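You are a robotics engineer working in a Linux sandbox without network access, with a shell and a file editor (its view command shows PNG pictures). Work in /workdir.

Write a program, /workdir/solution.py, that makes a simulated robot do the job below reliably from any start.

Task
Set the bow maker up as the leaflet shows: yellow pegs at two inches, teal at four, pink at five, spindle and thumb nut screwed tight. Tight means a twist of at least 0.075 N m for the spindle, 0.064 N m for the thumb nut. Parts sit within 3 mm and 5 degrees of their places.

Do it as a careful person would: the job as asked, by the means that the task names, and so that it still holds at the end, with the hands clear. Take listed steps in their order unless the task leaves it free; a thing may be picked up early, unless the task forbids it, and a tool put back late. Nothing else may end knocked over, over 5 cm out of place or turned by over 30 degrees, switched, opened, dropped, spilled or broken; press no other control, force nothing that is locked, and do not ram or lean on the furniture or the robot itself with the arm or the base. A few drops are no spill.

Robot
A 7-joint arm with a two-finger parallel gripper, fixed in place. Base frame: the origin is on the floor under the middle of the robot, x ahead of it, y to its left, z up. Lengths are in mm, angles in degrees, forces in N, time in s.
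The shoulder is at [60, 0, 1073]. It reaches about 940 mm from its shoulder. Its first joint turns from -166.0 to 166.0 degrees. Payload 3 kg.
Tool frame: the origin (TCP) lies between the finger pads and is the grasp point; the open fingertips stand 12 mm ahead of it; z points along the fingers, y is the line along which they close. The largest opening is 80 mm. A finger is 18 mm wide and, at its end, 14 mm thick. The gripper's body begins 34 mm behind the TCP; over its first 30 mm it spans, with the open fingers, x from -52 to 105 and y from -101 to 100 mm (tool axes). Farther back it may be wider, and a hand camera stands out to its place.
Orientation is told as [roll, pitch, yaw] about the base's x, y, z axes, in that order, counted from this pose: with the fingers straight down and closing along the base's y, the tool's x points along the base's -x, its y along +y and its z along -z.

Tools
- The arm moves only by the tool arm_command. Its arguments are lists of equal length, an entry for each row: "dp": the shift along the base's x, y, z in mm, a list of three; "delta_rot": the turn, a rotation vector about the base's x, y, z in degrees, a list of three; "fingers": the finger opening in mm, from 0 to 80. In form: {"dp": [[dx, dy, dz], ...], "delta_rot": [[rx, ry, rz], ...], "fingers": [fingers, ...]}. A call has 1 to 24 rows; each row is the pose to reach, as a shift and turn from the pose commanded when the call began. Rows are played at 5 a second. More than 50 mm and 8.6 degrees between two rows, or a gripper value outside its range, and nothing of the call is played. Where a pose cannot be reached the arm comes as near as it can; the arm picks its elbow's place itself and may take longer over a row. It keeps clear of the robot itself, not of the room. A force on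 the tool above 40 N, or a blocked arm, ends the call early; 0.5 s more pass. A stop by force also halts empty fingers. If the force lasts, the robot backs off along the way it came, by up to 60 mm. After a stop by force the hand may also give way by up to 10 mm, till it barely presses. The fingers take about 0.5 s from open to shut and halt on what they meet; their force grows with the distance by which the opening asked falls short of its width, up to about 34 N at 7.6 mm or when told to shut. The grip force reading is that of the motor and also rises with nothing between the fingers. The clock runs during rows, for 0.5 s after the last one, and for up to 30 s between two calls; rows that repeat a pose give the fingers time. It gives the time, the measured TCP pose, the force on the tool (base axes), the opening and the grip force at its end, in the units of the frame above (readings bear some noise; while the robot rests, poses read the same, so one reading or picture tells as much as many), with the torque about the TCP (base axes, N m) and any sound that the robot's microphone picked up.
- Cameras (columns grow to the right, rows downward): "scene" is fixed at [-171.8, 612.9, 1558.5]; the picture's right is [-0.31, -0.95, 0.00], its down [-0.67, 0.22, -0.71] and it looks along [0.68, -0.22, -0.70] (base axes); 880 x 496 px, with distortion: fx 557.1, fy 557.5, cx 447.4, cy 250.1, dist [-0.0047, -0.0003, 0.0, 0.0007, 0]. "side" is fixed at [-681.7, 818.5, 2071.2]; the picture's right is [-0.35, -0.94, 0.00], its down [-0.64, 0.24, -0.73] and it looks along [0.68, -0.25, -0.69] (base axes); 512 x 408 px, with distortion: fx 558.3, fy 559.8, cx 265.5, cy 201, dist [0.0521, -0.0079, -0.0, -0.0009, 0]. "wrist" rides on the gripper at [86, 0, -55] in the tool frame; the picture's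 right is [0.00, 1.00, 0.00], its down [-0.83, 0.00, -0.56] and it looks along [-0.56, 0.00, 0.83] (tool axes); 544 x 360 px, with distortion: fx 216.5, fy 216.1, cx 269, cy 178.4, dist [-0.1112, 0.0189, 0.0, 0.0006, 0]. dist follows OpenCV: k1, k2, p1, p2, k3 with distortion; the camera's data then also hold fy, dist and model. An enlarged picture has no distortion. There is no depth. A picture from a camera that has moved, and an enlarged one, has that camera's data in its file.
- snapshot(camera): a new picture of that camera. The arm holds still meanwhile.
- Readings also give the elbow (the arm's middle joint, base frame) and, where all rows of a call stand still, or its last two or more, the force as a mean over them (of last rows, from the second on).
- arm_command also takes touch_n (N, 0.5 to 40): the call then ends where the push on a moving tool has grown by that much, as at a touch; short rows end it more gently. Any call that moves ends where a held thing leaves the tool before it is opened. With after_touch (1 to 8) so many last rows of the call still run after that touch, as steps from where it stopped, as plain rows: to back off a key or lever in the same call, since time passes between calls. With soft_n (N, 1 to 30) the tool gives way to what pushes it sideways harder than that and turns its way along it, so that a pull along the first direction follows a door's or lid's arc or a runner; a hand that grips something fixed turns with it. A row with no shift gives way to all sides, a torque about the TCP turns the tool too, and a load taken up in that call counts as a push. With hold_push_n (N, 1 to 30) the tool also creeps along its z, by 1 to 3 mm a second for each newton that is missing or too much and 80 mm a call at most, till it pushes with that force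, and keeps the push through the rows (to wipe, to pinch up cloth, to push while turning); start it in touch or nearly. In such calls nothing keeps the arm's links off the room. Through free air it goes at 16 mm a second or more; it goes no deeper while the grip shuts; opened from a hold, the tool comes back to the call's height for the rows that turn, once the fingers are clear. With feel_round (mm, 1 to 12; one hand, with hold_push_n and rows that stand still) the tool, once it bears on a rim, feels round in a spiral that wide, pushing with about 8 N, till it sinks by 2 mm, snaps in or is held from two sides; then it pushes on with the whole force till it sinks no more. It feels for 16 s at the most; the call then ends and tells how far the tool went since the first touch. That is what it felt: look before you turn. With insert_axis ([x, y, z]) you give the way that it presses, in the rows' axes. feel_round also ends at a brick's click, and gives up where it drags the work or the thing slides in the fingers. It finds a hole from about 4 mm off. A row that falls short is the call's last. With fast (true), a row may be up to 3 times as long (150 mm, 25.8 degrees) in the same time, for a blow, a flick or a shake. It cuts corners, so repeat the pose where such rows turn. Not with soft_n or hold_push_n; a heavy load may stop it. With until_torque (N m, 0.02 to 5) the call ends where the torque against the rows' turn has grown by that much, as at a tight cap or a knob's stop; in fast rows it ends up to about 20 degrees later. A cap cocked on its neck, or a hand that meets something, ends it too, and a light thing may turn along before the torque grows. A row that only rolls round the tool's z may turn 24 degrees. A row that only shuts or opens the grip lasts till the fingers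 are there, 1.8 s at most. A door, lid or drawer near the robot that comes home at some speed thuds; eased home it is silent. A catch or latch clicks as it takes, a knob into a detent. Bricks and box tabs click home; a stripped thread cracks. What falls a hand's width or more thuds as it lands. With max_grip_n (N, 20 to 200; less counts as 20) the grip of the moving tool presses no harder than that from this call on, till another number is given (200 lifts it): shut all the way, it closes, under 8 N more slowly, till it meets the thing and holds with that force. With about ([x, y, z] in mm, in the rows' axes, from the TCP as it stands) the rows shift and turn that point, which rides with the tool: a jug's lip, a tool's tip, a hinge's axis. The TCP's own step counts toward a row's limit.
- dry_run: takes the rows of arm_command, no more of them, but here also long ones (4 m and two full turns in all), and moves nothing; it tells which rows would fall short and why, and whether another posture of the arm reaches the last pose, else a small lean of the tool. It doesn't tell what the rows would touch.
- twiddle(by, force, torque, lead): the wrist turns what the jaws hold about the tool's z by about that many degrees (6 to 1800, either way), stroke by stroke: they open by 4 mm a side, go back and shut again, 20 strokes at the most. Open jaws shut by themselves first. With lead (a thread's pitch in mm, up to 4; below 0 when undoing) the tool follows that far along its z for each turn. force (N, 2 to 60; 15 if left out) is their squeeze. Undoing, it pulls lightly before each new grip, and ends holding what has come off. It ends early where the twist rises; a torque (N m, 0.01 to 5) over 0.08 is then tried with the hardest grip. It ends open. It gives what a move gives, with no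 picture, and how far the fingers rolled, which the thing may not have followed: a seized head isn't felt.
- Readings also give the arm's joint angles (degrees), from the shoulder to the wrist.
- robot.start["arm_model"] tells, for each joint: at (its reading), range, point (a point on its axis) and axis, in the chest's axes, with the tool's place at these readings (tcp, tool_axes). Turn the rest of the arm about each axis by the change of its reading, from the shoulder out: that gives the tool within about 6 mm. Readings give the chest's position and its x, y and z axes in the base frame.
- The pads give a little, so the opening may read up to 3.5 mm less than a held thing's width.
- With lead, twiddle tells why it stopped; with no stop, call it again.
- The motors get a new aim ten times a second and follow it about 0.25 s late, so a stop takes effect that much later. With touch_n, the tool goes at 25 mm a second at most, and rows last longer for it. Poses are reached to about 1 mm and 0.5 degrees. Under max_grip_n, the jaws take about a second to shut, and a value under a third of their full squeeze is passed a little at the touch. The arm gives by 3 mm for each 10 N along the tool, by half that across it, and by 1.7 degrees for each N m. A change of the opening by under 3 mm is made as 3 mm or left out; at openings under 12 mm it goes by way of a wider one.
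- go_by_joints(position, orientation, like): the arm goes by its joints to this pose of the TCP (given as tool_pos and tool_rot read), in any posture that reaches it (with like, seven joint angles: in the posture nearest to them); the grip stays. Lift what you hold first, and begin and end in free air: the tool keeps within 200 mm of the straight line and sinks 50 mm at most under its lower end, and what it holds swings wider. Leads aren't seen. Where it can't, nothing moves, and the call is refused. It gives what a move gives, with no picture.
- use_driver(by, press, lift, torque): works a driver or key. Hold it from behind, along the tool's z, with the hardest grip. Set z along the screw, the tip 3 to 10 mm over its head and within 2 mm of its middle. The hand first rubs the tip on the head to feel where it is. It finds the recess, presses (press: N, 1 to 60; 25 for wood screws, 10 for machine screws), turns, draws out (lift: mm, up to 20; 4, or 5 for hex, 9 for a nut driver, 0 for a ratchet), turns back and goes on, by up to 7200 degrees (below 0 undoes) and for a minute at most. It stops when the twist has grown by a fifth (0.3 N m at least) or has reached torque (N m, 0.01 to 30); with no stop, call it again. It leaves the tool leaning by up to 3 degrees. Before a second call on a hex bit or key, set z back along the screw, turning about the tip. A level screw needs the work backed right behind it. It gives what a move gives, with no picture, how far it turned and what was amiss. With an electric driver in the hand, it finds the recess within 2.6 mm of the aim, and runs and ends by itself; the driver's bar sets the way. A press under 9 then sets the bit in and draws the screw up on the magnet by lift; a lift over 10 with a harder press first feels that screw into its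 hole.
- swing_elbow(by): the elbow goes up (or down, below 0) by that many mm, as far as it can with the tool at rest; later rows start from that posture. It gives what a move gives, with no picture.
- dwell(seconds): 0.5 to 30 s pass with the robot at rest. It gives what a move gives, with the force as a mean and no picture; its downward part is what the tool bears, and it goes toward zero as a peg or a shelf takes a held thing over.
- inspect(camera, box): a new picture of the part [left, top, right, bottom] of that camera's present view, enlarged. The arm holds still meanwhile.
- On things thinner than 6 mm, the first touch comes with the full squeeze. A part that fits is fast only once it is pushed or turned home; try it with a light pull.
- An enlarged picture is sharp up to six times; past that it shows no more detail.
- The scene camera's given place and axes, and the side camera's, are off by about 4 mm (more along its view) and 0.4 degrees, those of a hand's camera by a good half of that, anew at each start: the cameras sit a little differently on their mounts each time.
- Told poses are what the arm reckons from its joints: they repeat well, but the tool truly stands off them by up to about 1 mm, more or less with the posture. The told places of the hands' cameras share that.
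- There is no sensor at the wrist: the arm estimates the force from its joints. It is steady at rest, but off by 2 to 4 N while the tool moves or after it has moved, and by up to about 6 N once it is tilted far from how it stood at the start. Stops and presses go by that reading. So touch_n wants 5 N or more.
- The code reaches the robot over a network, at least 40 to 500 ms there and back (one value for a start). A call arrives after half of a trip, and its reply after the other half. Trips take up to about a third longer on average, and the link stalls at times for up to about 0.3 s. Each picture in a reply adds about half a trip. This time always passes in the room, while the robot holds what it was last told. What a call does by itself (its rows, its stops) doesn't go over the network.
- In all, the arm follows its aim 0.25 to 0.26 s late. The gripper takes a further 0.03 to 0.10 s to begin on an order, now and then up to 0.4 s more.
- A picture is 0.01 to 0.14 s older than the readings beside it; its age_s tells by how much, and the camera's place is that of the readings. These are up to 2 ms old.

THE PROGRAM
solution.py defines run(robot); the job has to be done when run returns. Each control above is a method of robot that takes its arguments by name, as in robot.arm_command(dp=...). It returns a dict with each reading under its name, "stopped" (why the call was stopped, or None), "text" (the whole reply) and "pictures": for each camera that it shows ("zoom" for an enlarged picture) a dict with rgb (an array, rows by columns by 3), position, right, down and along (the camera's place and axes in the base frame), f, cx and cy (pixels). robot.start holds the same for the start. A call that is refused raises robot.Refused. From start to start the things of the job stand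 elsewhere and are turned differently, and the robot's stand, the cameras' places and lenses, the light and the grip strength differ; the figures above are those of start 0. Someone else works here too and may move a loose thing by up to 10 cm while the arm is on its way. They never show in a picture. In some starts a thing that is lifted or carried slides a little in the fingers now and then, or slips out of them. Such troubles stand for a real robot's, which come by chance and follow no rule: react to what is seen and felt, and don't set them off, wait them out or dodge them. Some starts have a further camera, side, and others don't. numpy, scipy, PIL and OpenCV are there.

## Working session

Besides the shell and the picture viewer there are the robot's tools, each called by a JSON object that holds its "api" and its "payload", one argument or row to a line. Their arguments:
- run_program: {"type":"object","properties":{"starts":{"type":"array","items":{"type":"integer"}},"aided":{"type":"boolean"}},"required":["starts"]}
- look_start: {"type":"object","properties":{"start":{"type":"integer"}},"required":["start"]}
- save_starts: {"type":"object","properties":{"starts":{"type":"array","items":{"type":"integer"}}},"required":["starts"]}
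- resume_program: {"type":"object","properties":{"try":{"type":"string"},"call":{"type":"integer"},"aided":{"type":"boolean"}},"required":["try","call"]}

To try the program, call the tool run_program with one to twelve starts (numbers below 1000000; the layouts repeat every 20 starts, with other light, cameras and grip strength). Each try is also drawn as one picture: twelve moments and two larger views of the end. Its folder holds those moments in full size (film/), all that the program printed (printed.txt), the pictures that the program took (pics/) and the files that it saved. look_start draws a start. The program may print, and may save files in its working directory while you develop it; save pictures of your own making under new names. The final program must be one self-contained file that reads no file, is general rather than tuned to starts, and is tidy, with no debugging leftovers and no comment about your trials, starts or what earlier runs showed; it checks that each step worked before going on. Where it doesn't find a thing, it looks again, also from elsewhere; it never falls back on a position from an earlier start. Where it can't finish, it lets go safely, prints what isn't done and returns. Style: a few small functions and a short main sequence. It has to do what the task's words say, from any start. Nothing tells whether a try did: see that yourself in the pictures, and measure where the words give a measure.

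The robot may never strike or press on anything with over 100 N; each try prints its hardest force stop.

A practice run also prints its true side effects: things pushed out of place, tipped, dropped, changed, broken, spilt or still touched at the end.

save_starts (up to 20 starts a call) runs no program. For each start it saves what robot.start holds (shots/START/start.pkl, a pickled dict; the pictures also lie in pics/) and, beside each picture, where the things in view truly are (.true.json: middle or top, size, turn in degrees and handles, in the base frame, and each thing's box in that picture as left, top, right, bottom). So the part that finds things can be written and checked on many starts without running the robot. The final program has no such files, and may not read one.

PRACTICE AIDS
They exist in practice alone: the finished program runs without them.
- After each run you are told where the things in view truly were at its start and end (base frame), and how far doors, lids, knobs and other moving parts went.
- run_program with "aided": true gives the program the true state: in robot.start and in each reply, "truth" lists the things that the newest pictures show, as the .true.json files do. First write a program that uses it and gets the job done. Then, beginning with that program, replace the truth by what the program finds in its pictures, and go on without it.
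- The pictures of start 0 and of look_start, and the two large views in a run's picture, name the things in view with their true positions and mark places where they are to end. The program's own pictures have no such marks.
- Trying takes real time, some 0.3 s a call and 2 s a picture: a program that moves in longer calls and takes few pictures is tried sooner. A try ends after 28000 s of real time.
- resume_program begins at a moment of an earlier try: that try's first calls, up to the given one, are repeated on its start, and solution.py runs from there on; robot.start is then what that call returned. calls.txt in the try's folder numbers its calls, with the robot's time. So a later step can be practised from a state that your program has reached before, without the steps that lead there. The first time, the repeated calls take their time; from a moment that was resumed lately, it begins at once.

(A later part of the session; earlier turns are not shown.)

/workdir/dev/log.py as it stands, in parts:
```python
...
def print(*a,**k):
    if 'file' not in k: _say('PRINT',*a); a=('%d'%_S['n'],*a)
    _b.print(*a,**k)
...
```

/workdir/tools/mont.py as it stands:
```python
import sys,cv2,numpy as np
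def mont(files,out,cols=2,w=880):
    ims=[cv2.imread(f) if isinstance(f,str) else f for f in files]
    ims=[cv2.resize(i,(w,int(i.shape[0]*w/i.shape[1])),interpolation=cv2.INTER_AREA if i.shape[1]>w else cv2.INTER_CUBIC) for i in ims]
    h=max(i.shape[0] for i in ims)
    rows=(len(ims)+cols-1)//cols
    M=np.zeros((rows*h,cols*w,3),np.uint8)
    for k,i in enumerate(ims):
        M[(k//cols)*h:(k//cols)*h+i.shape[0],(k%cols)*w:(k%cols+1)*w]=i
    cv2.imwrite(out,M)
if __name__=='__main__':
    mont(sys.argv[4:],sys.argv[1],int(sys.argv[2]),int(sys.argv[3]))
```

View /workdir/runs/027_start128/film.png

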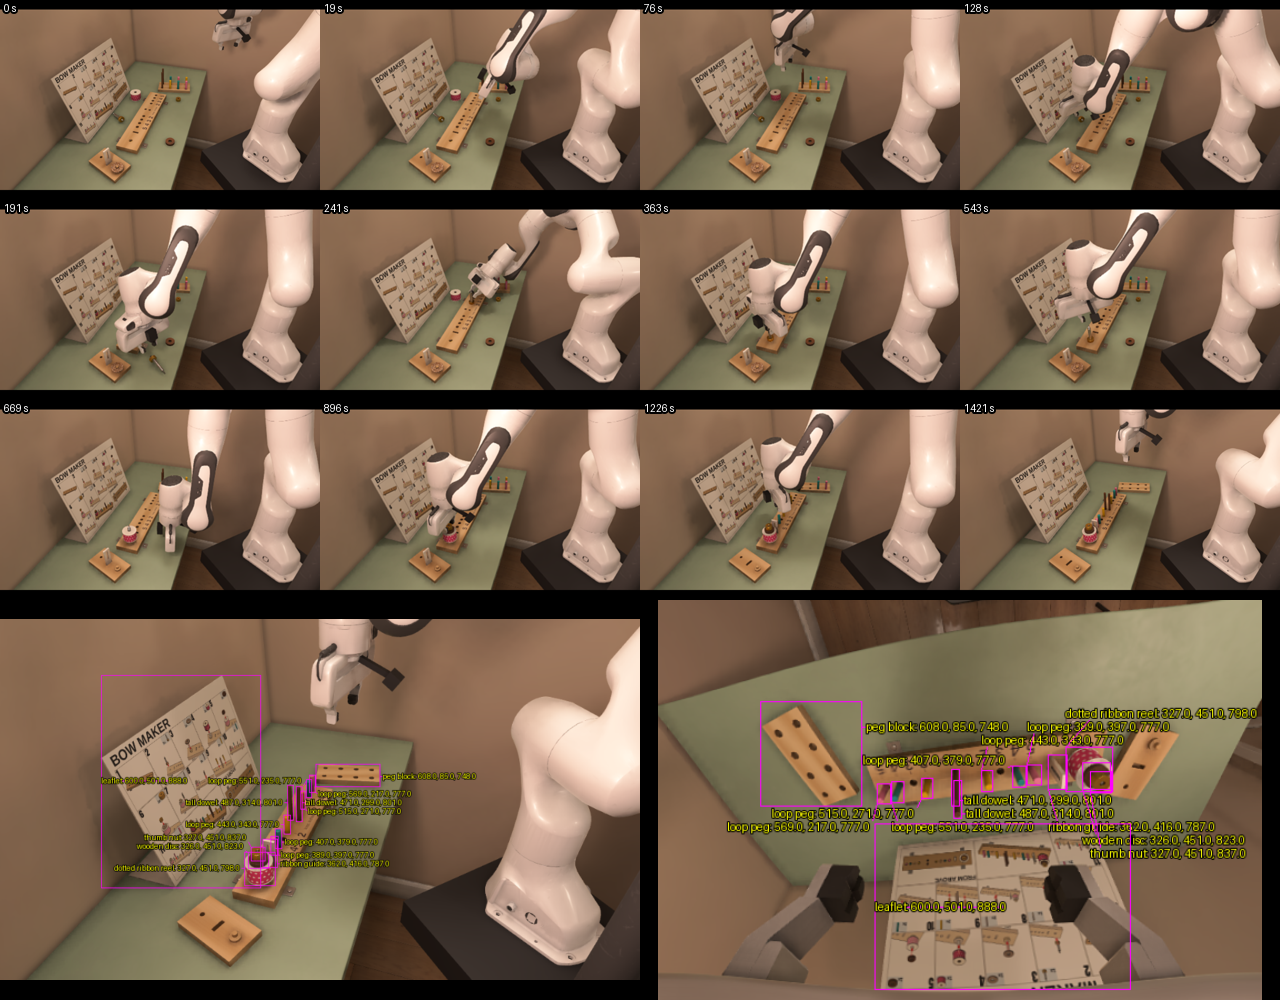

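```bash
cd /workdir && grep -n -E 'go_by|twiddle' runs/027_start128/calls.txt | cut -d: -f2 | tr '\n' ';'; echo; awk '{printf "%s:%s ", $1, substr($4,1,1)}' runs/027_start128/calls.txt | cut -c230-1100; echo; ls runs/027_start128/pics | sed -n '1,200p' | grep png | tr '\n' ' ' | cut -c1-900
cat > tools/judge.py <<'EOF'
# judge.py : reads "start: x,y,z; ..." lines (14 places in the order of the truth text) from stdin
import sys,numpy as np
for l in sys.stdin:
    if ':' not in l: continue
    s,t=l.split(':'); P=np.array([[float(v) for v in p.split(',')] for p in t.split(';')])
    o=P[:2,:2].mean(0); u=np.array([1,-1])/2**.5; v=np.array([1,1])/2**.5; L=np.c_[(P[:,:2]-o)@u,(P[:,:2]-o)@v,P[:,2]]
    W=[(0,np.sign(L[i,1])*10.5,801) for i in (0,1)]+[(np.sign(L[i,0])*25.4*k,0,777) for i,k in zip(range(2,8),(2,2,4,4,5,5))]+[(-160,-6,787)]+[(-210,-6,z) for z in (776,798,823,797.5,837.4)]
    D=L-W; D[:,:2]-=np.median(D[:,:2],0); sides=all(L[i,0]*L[i+1,0]<0 for i in (2,4,6))
    print(s,'worst miss %.1f mm'%np.linalg.norm(D,axis=1).max(),'pairs on both sides',sides)
EOF
python3 tools/judge.py <<'EOF'
122:579,406,801;593,421,801;550,449,777;621,377,777;513,485,777;657,341,777;496,503,777;675,323,777;468,521,787;432,557,776;432,557,798;432,557,823;433,557,798;433,557,838
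124:472,370,801;487,385,801;443,413,777;515,342,777;551,306,777;407,449,777;390,467,777;569,288,777;362,486,787;327,522,776;327,522,798;327,522,823;327,522,798;327,522,838
127:507,406,801;522,420,801;479,449,777;551,377,777;586,341,777;443,485,777;425,503,777;604,323,777;397,522,787;361,557,776;362,557,798;362,557,823;362,557,798;362,557,837
128:471,299,801;487,314,801;443,343,777;515,271,777;551,235,777;407,379,777;389,397,777;569,217,777;362,416,787;326,451,776;327,451,798;326,451,823;327,451,798;327,451,837
129:508,335,801;522,350,801;479,378,777;550,306,777;443,414,777;586,270,777;425,432,777;605,252,777;397,451,787;362,486,776;362,486,798;362,486,823;362,486,798;362,486,838
130:472,370,801;486,385,801;443,413,777;515,342,777;551,306,777;408,449,777;389,467,777;569,288,777;362,487,787;327,522,776;327,522,798;326,522,823;327,522,798;327,522,837
EOF
```

```text
143 263.0 s go_by_joints;200 448.3 s twiddle;201 514.9 s twiddle;202 526.9 s twiddle;336 825.8 s twiddle;337 895.9 s twiddle;338 907.8 s twiddle;
d 49:d 50:d 51:d 52:d 53:d 54:a 55:s 56:i 57:a 58:i 59:a 60:a 61:a 62:a 63:d 64:a 65:a 66:a 67:a 68:i 69:a 70:a 71:a 72:a 73:a 74:i 75:d 76:d 77:d 78:d 79:a 80:s 81:i 82:a 83:i 84:a 85:a 86:a 87:a 88:d 89:a 90:a 91:a 92:a 93:d 94:d 95:d 96:d 97:d 98:d 99:d 100:d 101:d 102:d 103:d 104:d 105:d 106:d 107:d 108:d 109:d 110:d 111:d 112:d 113:d 114:d 115:a 116:i 117:a 118:a 119:a 120:a 121:a 122:a 123:i 124:a 125:a 126:a 127:d 128:d 129:d 130:d 131:d 132:d 133:d 134:d 135:d 136:d 137:d 138:d 139:d 140:d 141:d 142:a 143:g 144:d 145:a 146:a 147:s 148:d 149:a 150:s 151:d 152:a 153:s 154:d 155:a 156:s 157:d 158:a 159:s 160:d 161:a 162:s 163:d 164:a 165:s 166:d 167:a 168:s 169:d 170:d 171:a 172:s 173:i 174:a 175:i 176:a 177:a 178:a 179:a 180:d 181:a 182:a 183:a 184:a 185:i 186:a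 187:a 188:a 189:a 190:a 191:a 192:a 193:a 194:a 195:d 196:a 197:a 198:i 199:a 200:t 201:t 20

000_scene.png 000_side.png 000_wrist.png 001_scene.png 004_wrist.png 007_zoom.png 011_zoom.png 014_zoom.png 018_zoom.png 022_zoom.png 026_zoom.png 029_wrist.png 033_wrist.png 037_wrist.png 040_wrist.png 044_wrist.png 048_wrist.png 051_wrist.png 055_wrist.png 067_wrist.png 068_zoom.png 071_zoom.png 083_zoom.png 090_zoom.png 097_wrist.png 098_zoom.png 100_zoom.png 136_zoom.png 144_zoom.png 170_wrist.png 173_wrist.png 176_wrist.png 179_wrist.png 183_wrist.png 186_wrist.png 189_wrist.png 192_wrist.png 197_wrist.png 198_zoom.png 200_zoom.png 211_zoom.png 226_zoom.png 237_zoom.png 240_zoom.png 246_wrist.png 247_zoom.png 249_zoom.png 261_zoom.png 269_zoom.png 272_zoom.png 276_wrist.png 277_zoom.png 280_zoom.png 294_zoom.png 305_zoom.png 308_zoom.png 312_wrist.png 313_zoom.png 315_zoom.png 326_zoom.png 334_zoom.png 337_zoom.png 341_wrist.png 342_zoom.png 345_zoom.png 357_zoom.png 371_zoom.png 38
122 worst miss 1.4 mm pairs on both sides True
124 worst miss 0.7 mm pairs on both sides True
127 worst miss 0.9 mm pairs on both sides True
128 worst miss 0.8 mm pairs on both sides True
129 worst miss 1.0 mm pairs on both sides True
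130 worst miss 0.8 mm pairs on both sides True
```

{"api": "run_program", "payload": {
  "starts": [136,138,140,141,151,153]
}}

```text
start 136: the program ran to its end; ended at 1289 s after 653 calls; force stops 0; side effects: none; picture: runs/028_start136/film.png
truly, at the start (base frame, mm): tall dowel middle [752.0, 300.0, 799.0], turned -53.0 degrees; tall dowel middle [777.0, 267.0, 799.0], turned -53.0 degrees; loop peg middle [717.0, 274.0, 775.0], turned -53.0 degrees; loop peg middle [672.0, 187.0, 775.0], turned -53.0 degrees; loop peg middle [682.0, 247.0, 775.0], turned -53.0 degrees; loop peg middle [742.0, 240.0, 775.0], turned -53.0 degrees; loop peg middle [646.0, 221.0, 775.0], turned -53.0 degrees; loop peg middle [707.0, 214.0, 775.0], turned -53.0 degrees; ribbon guide middle [208.0, 625.0, 785.0], turned 72.0 degrees; cork washer middle [193.0, 582.0, 766.0], turned -18.0 degrees; dotted ribbon reel middle [225.0, 414.0, 760.0], turned -168.0 degrees; wooden disc middle [472.0, 172.0, 745.0], turned -8.0 degrees; spindle middle [293.0, 597.0, 750.0], turned 120.0 degrees; thumb nut middle [571.0, 111.0, 747.0], turned 7.0 degrees; leaflet middle [563.0, 589.0, 888.0], turned -44.0 degrees; spindle block middle [207.0, 623.0, 756.0], turned -18.0 degrees
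truly, at the end (base frame, mm): tall dowel middle [487.0, 385.0, 801.0], turned -28.0 degrees; tall dowel middle [472.0, 371.0, 801.0], turned -33.0 degrees; loop peg middle [515.0, 342.0, 777.0], turned -46.0 degrees; loop peg middle [444.0, 413.0, 777.0], turned -30.0 degrees; loop peg middle [551.0, 306.0, 777.0], turned -45.0 degrees; loop peg middle [407.0, 450.0, 777.0], turned -45.0 degrees; loop peg middle [390.0, 468.0, 777.0], turned 45.0 degrees; loop peg middle [569.0, 288.0, 777.0], turned -41.0 degrees; ribbon guide middle [362.0, 486.0, 787.0], turned 135.0 degrees; cork washer middle [326.0, 521.0, 776.0], turned -165.0 degrees; dotted ribbon reel middle [327.0, 522.0, 798.0], turned -167.0 degrees; wooden disc middle [327.0, 522.0, 823.0], turned 37.0 degrees; spindle middle [327.0, 522.0, 798.0], turned 3.0 degrees; thumb nut middle [327.0, 522.0, 837.0], turned -170.0 degrees; leaflet middle [563.0, 589.0, 888.0], turned -44.0 degrees
the arm stopped short: out of reach
there is no clear way for the hand
The bow maker is set up.

start 138: the program ran to its end; ended at 1327 s after 611 calls; force stops 0; side effects: none; picture: runs/028_start138/film.png
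truly, at the start (base frame, mm): tall dowel middle [743.0, 351.0, 799.0], turned -49.0 degrees; tall dowel middle [771.0, 320.0, 799.0], turned -49.0 degrees; loop peg middle [710.0, 322.0, 775.0], turned -49.0 degrees; loop peg middle [672.0, 233.0, 775.0], turned -49.0 degrees; loop peg middle [677.0, 293.0, 775.0], turned -49.0 degrees; loop peg middle [738.0, 291.0, 775.0], turned -49.0 degrees; loop peg middle [644.0, 264.0, 775.0], turned -49.0 degrees; loop peg middle [705.0, 262.0, 775.0], turned -49.0 degrees; ribbon guide middle [170.0, 589.0, 785.0], turned 24.0 degrees; cork washer middle [128.0, 571.0, 766.0], turned -66.0 degrees; dotted ribbon reel middle [503.0, 154.0, 760.0], turned 149.0 degrees; wooden disc middle [302.0, 340.0, 745.0], turned 35.0 degrees; spindle middle [361.0, 758.0, 750.0], turned 106.0 degrees; thumb nut middle [386.0, 223.0, 747.0], turned 8.0 degrees; peg block middle [707.0, 292.0, 748.0], turned -49.0 degrees
truly, at the end (base frame, mm): tall dowel middle [486.0, 385.0, 801.0], turned -45.0 degrees; tall dowel middle [472.0, 370.0, 801.0], turned -58.0 degrees; loop peg middle [515.0, 342.0, 777.0], turned -150.0 degrees; loop peg middle [443.0, 413.0, 777.0], turned -30.0 degrees; loop peg middle [407.0, 449.0, 777.0], turned -45.0 degrees; loop peg middle [551.0, 306.0, 777.0], turned -91.0 degrees; loop peg middle [389.0, 467.0, 777.0], turned 32.0 degrees; loop peg middle [569.0, 288.0, 777.0], turned -42.0 degrees; ribbon guide middle [362.0, 487.0, 787.0], turned -45.0 degrees; cork washer middle [327.0, 522.0, 776.0], turned -120.0 degrees; dotted ribbon reel middle [326.0, 523.0, 798.0], turned -166.0 degrees; wooden disc middle [326.0, 521.0, 823.0], turned 47.0 degrees; spindle middle [327.0, 522.0, 798.0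], turned -168.0 degrees; thumb nut middle [327.0, 522.0, 838.0], turned -155.0 degrees; leaflet middle [602.0, 570.0, 888.0], turned -45.0 degrees
the wooden disc has been moved
The bow maker is set up.

start 140: the program ran to its end; ended at 1321 s after 575 calls; force stops 0; side effects: none; picture: runs/028_start140/film.png
truly, at the start (base frame, mm): tall dowel middle [773.0, 233.0, 799.0], turned -54.0 degrees; tall dowel middle [797.0, 199.0, 799.0], turned -54.0 degrees; loop peg middle [737.0, 207.0, 775.0], turned -54.0 degrees; loop peg middle [691.0, 122.0, 775.0], turned -54.0 degrees; loop peg middle [702.0, 181.0, 775.0], turned -54.0 degrees; loop peg middle [762.0, 173.0, 775.0], turned -54.0 degrees; loop peg middle [666.0, 156.0, 775.0], turned -54.0 degrees; loop peg middle [726.0, 147.0, 775.0], turned -54.0 degrees; ribbon guide middle [231.0, 578.0, 785.0], turned 81.0 degrees; cork washer middle [224.0, 533.0, 766.0], turned -9.0 degrees; dotted ribbon reel middle [299.0, 354.0, 760.0], turned -161.0 degrees; wooden disc middle [411.0, 354.0, 745.0], turned -150.0 degrees; spindle middle [396.0, 771.0, 750.0], turned 173.0 degrees; thumb nut middle [463.0, 302.0, 747.0], turned -130.0 degrees; peg block middle [732.0, 177.0, 748.0], turned -54.0 degrees
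truly, at the end (base frame, mm): tall dowel middle [543.0, 370.0, 801.0], turned -32.0 degrees; tall dowel middle [557.0, 385.0, 801.0], turned -26.0 degrees; loop peg middle [514.0, 413.0, 777.0], turned -30.0 degrees; loop peg middle [586.0, 342.0, 777.0], turned -49.0 degrees; loop peg middle [622.0, 306.0, 777.0], turned -44.0 degrees; loop peg middle [478.0, 449.0, 777.0], turned -46.0 degrees; loop peg middle [461.0, 468.0, 777.0], turned 15.0 degrees; loop peg middle [640.0, 288.0, 777.0], turned -43.0 degrees; ribbon guide middle [433.0, 487.0, 787.0], turned 136.0 degrees; cork washer middle [398.0, 522.0, 776.0], turned -165.0 degrees; dotted ribbon reel middle [397.0, 522.0, 798.0], turned -160.0 degrees; wooden disc middle [397.0, 522.0, 823.0], turned -135.0 degrees; spindle middle [397.0, 522.0, 798.0], turned 104.0 degrees; thumb nut middle [397.0, 522.0, 837.0], turned 39.0 degrees
The bow maker is set up.

start 141: the program ran to its end; ended at 1147 s after 619 calls; force stops 0; side effects: none; picture: runs/028_start141/film.png
truly, at the start (base frame, mm): tall dowel middle [711.0, 359.0, 799.0], turned -15.0 degrees; tall dowel middle [751.0, 349.0, 799.0], turned -15.0 degrees; loop peg middle [699.0, 317.0, 775.0], turned -15.0 degrees; loop peg middle [718.0, 221.0, 775.0], turned -15.0 degrees; loop peg middle [688.0, 274.0, 775.0], turned -15.0 degrees; loop peg middle [740.0, 306.0, 775.0], turned -15.0 degrees; loop peg middle [677.0, 232.0, 775.0], turned -15.0 degrees; loop peg middle [729.0, 264.0, 775.0], turned -15.0 degrees; ribbon guide middle [301.0, 728.0, 785.0], turned 8.0 degrees; cork washer middle [255.0, 721.0, 766.0], turned -82.0 degrees; dotted ribbon reel middle [259.0, 559.0, 760.0], turned -90.0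 degrees; wooden disc middle [564.0, 586.0, 745.0], turned -53.0 degrees; spindle middle [409.0, 714.0, 750.0], turned 168.0 degrees; thumb nut middle [478.0, 400.0, 747.0], turned 90.0 degrees; spindle block middle [299.0, 728.0, 756.0], turned -82.0 degrees
truly, at the end (base frame, mm): tall dowel middle [543.0, 442.0, 801.0], turned 0.0 degrees; tall dowel middle [557.0, 456.0, 801.0], turned 0.0 degrees; loop peg middle [514.0, 484.0, 777.0], turned 60.0 degrees; loop peg middle [586.0, 413.0, 777.0], turned -47.0 degrees; loop peg middle [622.0, 376.0, 777.0], turned -33.0 degrees; loop peg middle [478.0, 520.0, 777.0], turned -34.0 degrees; loop peg middle [460.0, 538.0, 777.0], turned 79.0 degrees; loop peg middle [640.0, 359.0, 777.0], turned -30.0 degrees; ribbon guide middle [433.0, 557.0, 787.0], turned -45.0 degrees; cork washer middle [397.0, 592.0, 776.0], turned -138.0 degrees; dotted ribbon reel middle [397.0, 593.0, 798.0], turned -108.0 degrees; wooden disc middle [397.0, 592.0, 823.0], turned -40.0 degrees; spindle middle [397.0, 593.0, 798.0], turned 166.0 degrees; thumb nut middle [397.0, 593.0, 838.0], turned -125.0 degrees
The bow maker is set up.

start 151: the program ran to its end; ended at 1157 s after 586 calls; force stops 0; side effects: none; picture: runs/028_start151/film.png
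truly, at the start (base frame, mm): tall dowel middle [825.0, 266.0, 799.0], turned -33.0 degrees; tall dowel middle [860.0, 244.0, 799.0], turned -33.0 degrees; loop peg middle [801.0, 229.0, 775.0], turned -33.0 degrees; loop peg middle [789.0, 133.0, 775.0], turned -33.0 degrees; loop peg middle [777.0, 192.0, 775.0], turned -33.0 degrees; loop peg middle [836.0, 207.0, 775.0], turned -33.0 degrees; loop peg middle [753.0, 155.0, 775.0], turned -33.0 degrees; loop peg middle [813.0, 170.0, 775.0], turned -33.0 degrees; ribbon guide middle [270.0, 472.0, 785.0], turned 68.0 degrees; cork washer middle [254.0, 429.0, 766.0], turned -22.0 degrees; dotted ribbon reel middle [377.0, 278.0, 760.0], turned -156.0 degrees; wooden disc middle [593.0, 96.0, 745.0], turned -131.0 degrees; spindle middle [485.0, 526.0, 750.0], turned 17.0 degrees; thumb nut middle [476.0, 233.0, 747.0], turned -140.0 degrees; spindle block middle [270.0, 470.0, 756.0], turned -22.0 degrees; leaflet middle [638.0, 528.0, 888.0], turned -42.0 degrees
truly, at the end (base frame, mm): tall dowel middle [558.0, 315.0, 801.0], turned -15.0 degrees; tall dowel middle [542.0, 300.0, 801.0], turned 0.0 degrees; loop peg middle [586.0, 271.0, 777.0], turned -45.0 degrees; loop peg middle [514.0, 343.0, 777.0], turned 60.0 degrees; loop peg middle [478.0, 379.0, 777.0], turned -34.0 degrees; loop peg middle [622.0, 235.0, 777.0], turned -59.0 degrees; loop peg middle [461.0, 397.0, 777.0], turned 79.0 degrees; loop peg middle [640.0, 217.0, 777.0], turned -62.0 degrees; ribbon guide middle [432.0, 416.0, 787.0], turned 135.0 degrees; cork washer middle [397.0, 451.0, 776.0], turned -179.0 degrees; dotted ribbon reel middle [397.0, 452.0, 798.0], turned -140.0 degrees; wooden disc middle [397.0, 451.0,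 823.0], turned -86.0 degrees; spindle middle [397.0, 451.0, 798.0], turned -180.0 degrees; thumb nut middle [397.0, 451.0, 837.0], turned -21.0 degrees; spindle block middle [270.0, 470.0, 756.0], turned -22.0 degrees; leaflet middle [638.0, 528.0, 888.0], turned -42.0 degrees
The bow maker is set up.

start 153: the program ran to its end; ended at 1235 s after 582 calls; force stops 0; side effects: none; picture: runs/028_start153/film.png
truly, at the start (base frame, mm): tall dowel middle [739.0, 209.0, 799.0], turned -13.0 degrees; tall dowel middle [780.0, 200.0, 799.0], turned -13.0 degrees; loop peg middle [729.0, 166.0, 775.0], turned -13.0 degrees; loop peg middle [751.0, 71.0, 775.0], turned -13.0 degrees; loop peg middle [720.0, 123.0, 775.0], turned -13.0 degrees; loop peg middle [770.0, 157.0, 775.0], turned -13.0 degrees; loop peg middle [710.0, 80.0, 775.0], turned -13.0 degrees; loop peg middle [761.0, 114.0, 775.0], turned -13.0 degrees; ribbon guide middle [404.0, 649.0, 785.0], turned 56.0 degrees; cork washer middle [379.0, 611.0, 766.0], turned -34.0 degrees; dotted ribbon reel middle [412.0, 311.0, 760.0], turned -106.0 degrees; wooden disc middle [267.0, 541.0, 745.0], turned -64.0 degrees; spindle middle [510.0, 556.0, 750.0], turned -28.0 degrees; thumb nut middle [594.0, 161.0, 747.0], turned 63.0 degrees; spindle block middle [403.0, 648.0, 756.0], turned -34.0 degrees
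truly, at the end (base frame, mm): tall dowel middle [578.0, 336.0, 801.0], turned -1.0 degrees; tall dowel middle [593.0, 349.0, 801.0], turned -3.0 degrees; loop peg middle [549.0, 378.0, 777.0], turned 74.0 degrees; loop peg middle [621.0, 306.0, 777.0], turned 19.0 degrees; loop peg middle [513.0, 414.0, 777.0], turned -32.0 degrees; loop peg middle [657.0, 270.0, 777.0], turned -31.0 degrees; loop peg middle [496.0, 432.0, 777.0], turned 88.0 degrees; loop peg middle [675.0, 252.0, 777.0], turned -30.0 degrees; ribbon guide middle [468.0, 451.0, 787.0], turned 135.0 degrees; cork washer middle [433.0, 486.0, 776.0], turned -105.0 degrees; dotted ribbon reel middle [433.0, 487.0, 798.0], turned -93.0 degrees; wooden disc middle [433.0, 486.0, 823.0], turned -78.0 degrees; spindle middle [433.0, 487.0, 798.0], turned 114.0 degrees; thumb nut middle [433.0, 487.0, 837.0], turned -130.0 degrees
The bow maker is set up.
```

```bash
cd /workdir
python3 tools/judge.py <<'EOF'
136:487,385,801;472,371,801;515,342,777;444,413,777;551,306,777;407,450,777;390,468,777;569,288,777;362,486,787;326,521,776;327,522,798;327,522,823;327,522,798;327,522,837
138:486,385,801;472,370,801;515,342,777;443,413,777;407,449,777;551,306,777;389,467,777;569,288,777;362,487,787;327,522,776;326,523,798;326,521,823;327,522,798;327,522,838
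140:543,370,801;557,385,801;514,413,777;586,342,777;622,306,777;478,449,777;461,468,777;640,288,777;433,487,787;398,522,776;397,522,798;397,522,823;397,522,798;397,522,837
141:543,442,801;557,456,801;514,484,777;586,413,777;622,376,777;478,520,777;460,538,777;640,359,777;433,557,787;397,592,776;397,593,798;397,592,823;397,593,798;397,593,838
151:558,315,801;542,300,801;586,271,777;514,343,777;478,379,777;622,235,777;461,397,777;640,217,777;432,416,787;397,451,776;397,452,798;397,451,823;397,451,798;397,451,837
153:578,336,801;593,349,801;549,378,777;621,306,777;513,414,777;657,270,777;496,432,777;675,252,777;468,451,787;433,486,776;433,487,798;433,486,823;433,487,798;433,487,837
EOF
cmp solution.py runs/028_start136/solution.py && cmp solution.py runs/027_start122/solution.py && echo same file
for d in runs/02[78]_start*; do echo "$d twiddles: $(grep -c twiddle $d/calls.txt)"; done
ls runs/027_start127/pics | grep png | sed -n '18,44p' | tr '\n' ' '
```

```text
136 worst miss 1.1 mm pairs on both sides True
138 worst miss 1.2 mm pairs on both sides True
140 worst miss 1.0 mm pairs on both sides True
141 worst miss 1.1 mm pairs on both sides True
151 worst miss 0.8 mm pairs on both sides True
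153 worst miss 1.3 mm pairs on both sides True
same file
runs/027_start122 twiddles: 6
runs/027_start124 twiddles: 6
runs/027_start127 twiddles: 6
runs/027_start128 twiddles: 6
runs/027_start129 twiddles: 6
runs/027_start130 twiddles: 6
runs/028_start136 twiddles: 6
runs/028_start138 twiddles: 6
runs/028_start140 twiddles: 6
runs/028_start141 twiddles: 6
runs/028_start151 twiddles: 6
runs/028_start153 twiddles: 6
051_wrist.png 055_wrist.png 069_wrist.png 070_zoom.png 072_zoom.png 085_zoom.png 092_zoom.png 101_wrist.png 105_wrist.png 108_wrist.png 111_wrist.png 115_wrist.png 118_wrist.png 121_wrist.png 125_wrist.png 130_wrist.png 131_zoom.png 133_zoom.png 145_zoom.png 152_zoom.png 157_wrist.png 158_zoom.png 160_zoom.png 171_zoom.png 186_zoom.png 197_zoom.png 200_zoom.png 
```

View /workdir/runs/027_start127/film.png

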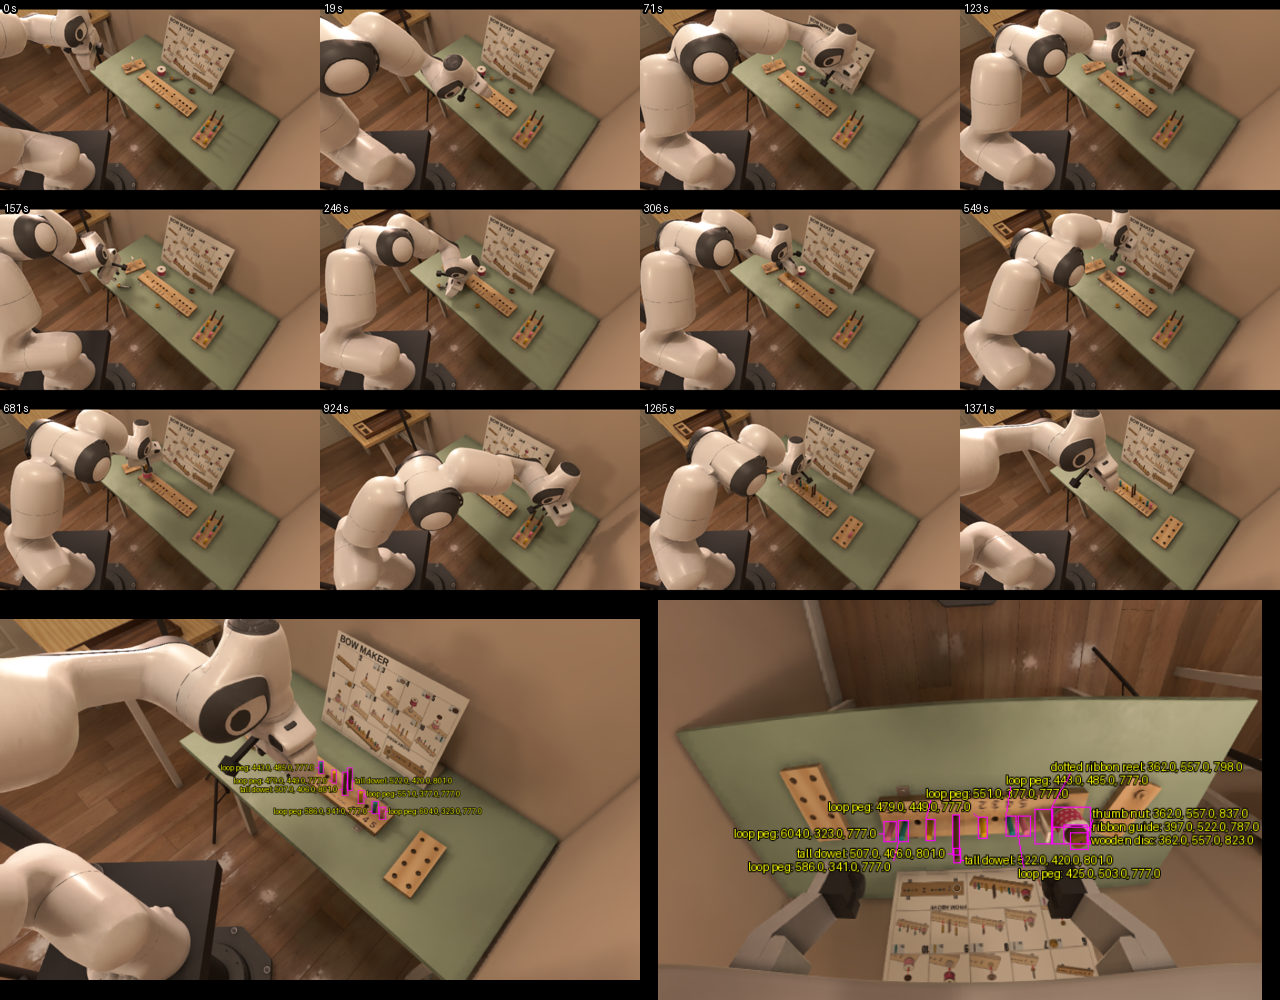

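```bash
cd /workdir && P=runs/027_start127/pics && python3 tools/mont.py v/s127.png 3 480 $P/072_zoom.png $P/085_zoom.png $P/092_zoom.png $P/101_wrist.png $P/130_wrist.png $P/131_zoom.png
python3 tools/mont.py v/ends.png 3 520 $(for d in runs/02[78]_start*; do ls $d/pics/*_wrist.png | sort -t/ -k4 -n | tail -7 | head -1; done)
```

```text
(no output)
```

View /workdir/v/s127.png

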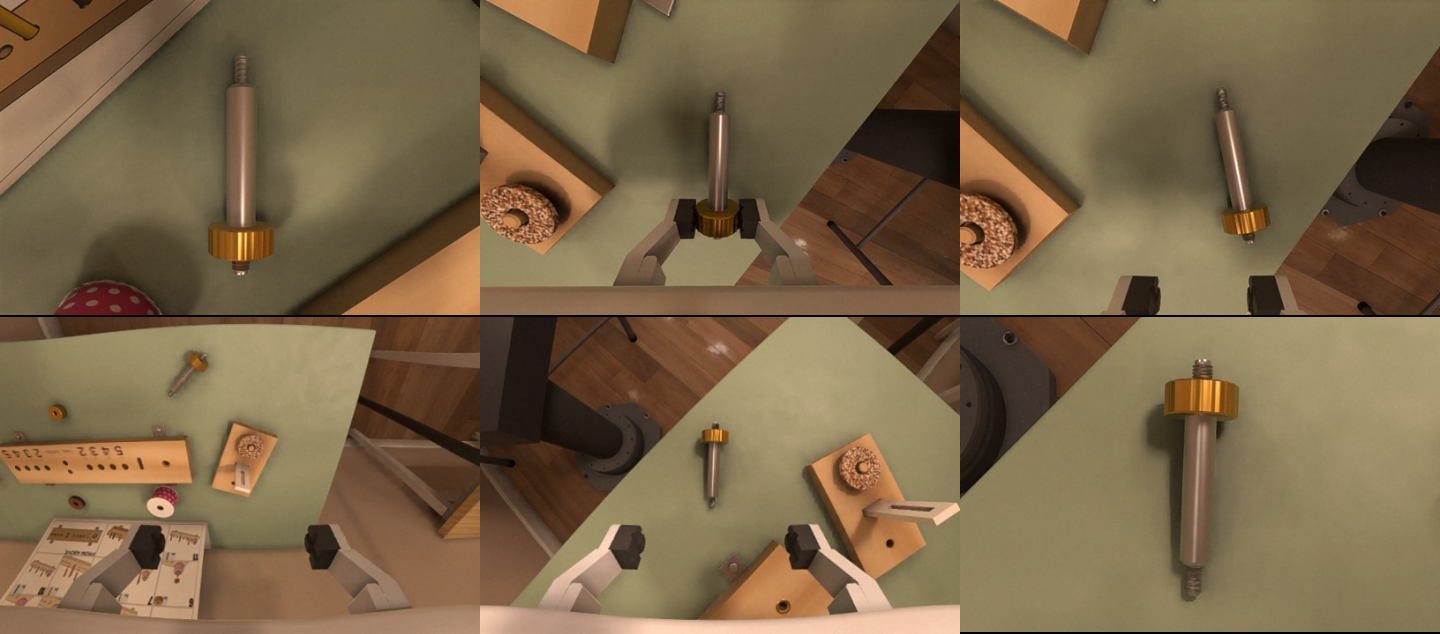

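View /workdir/v/ends.png

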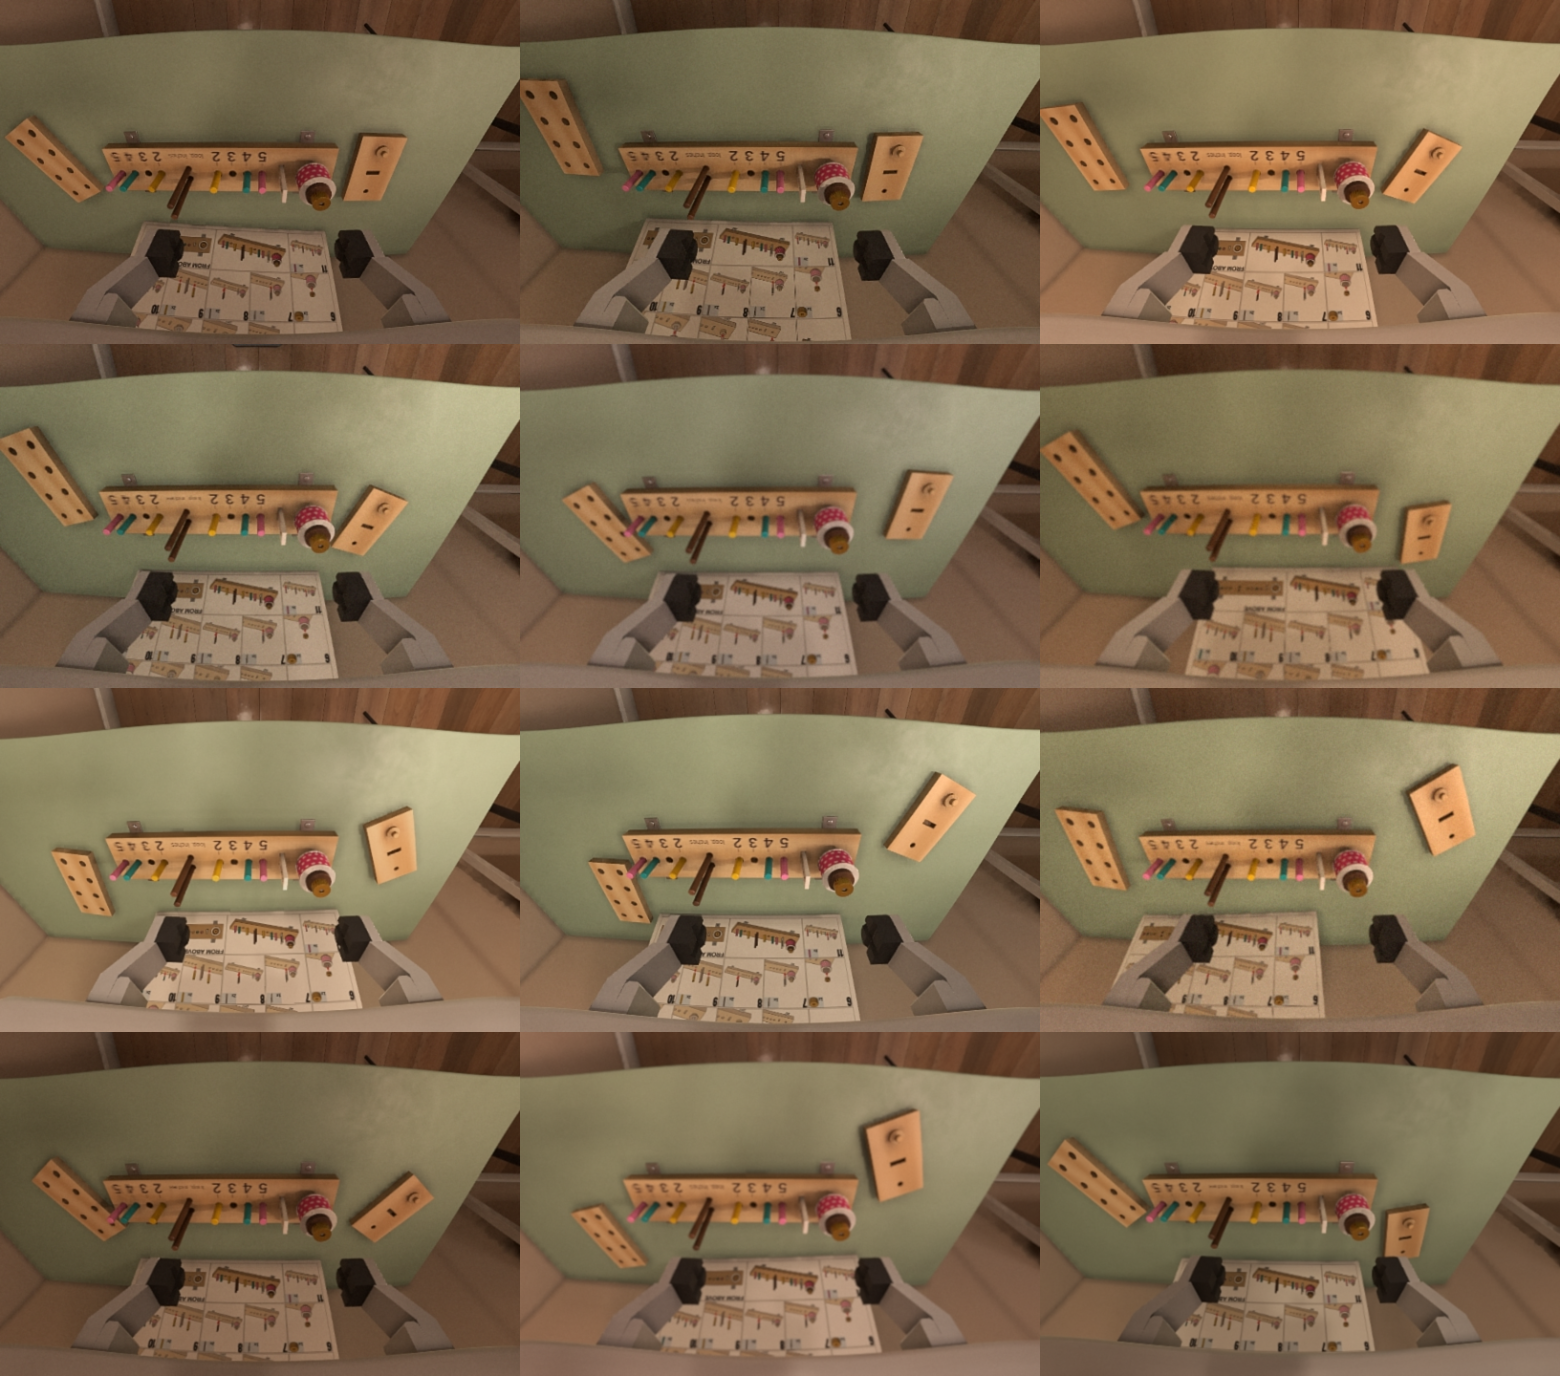

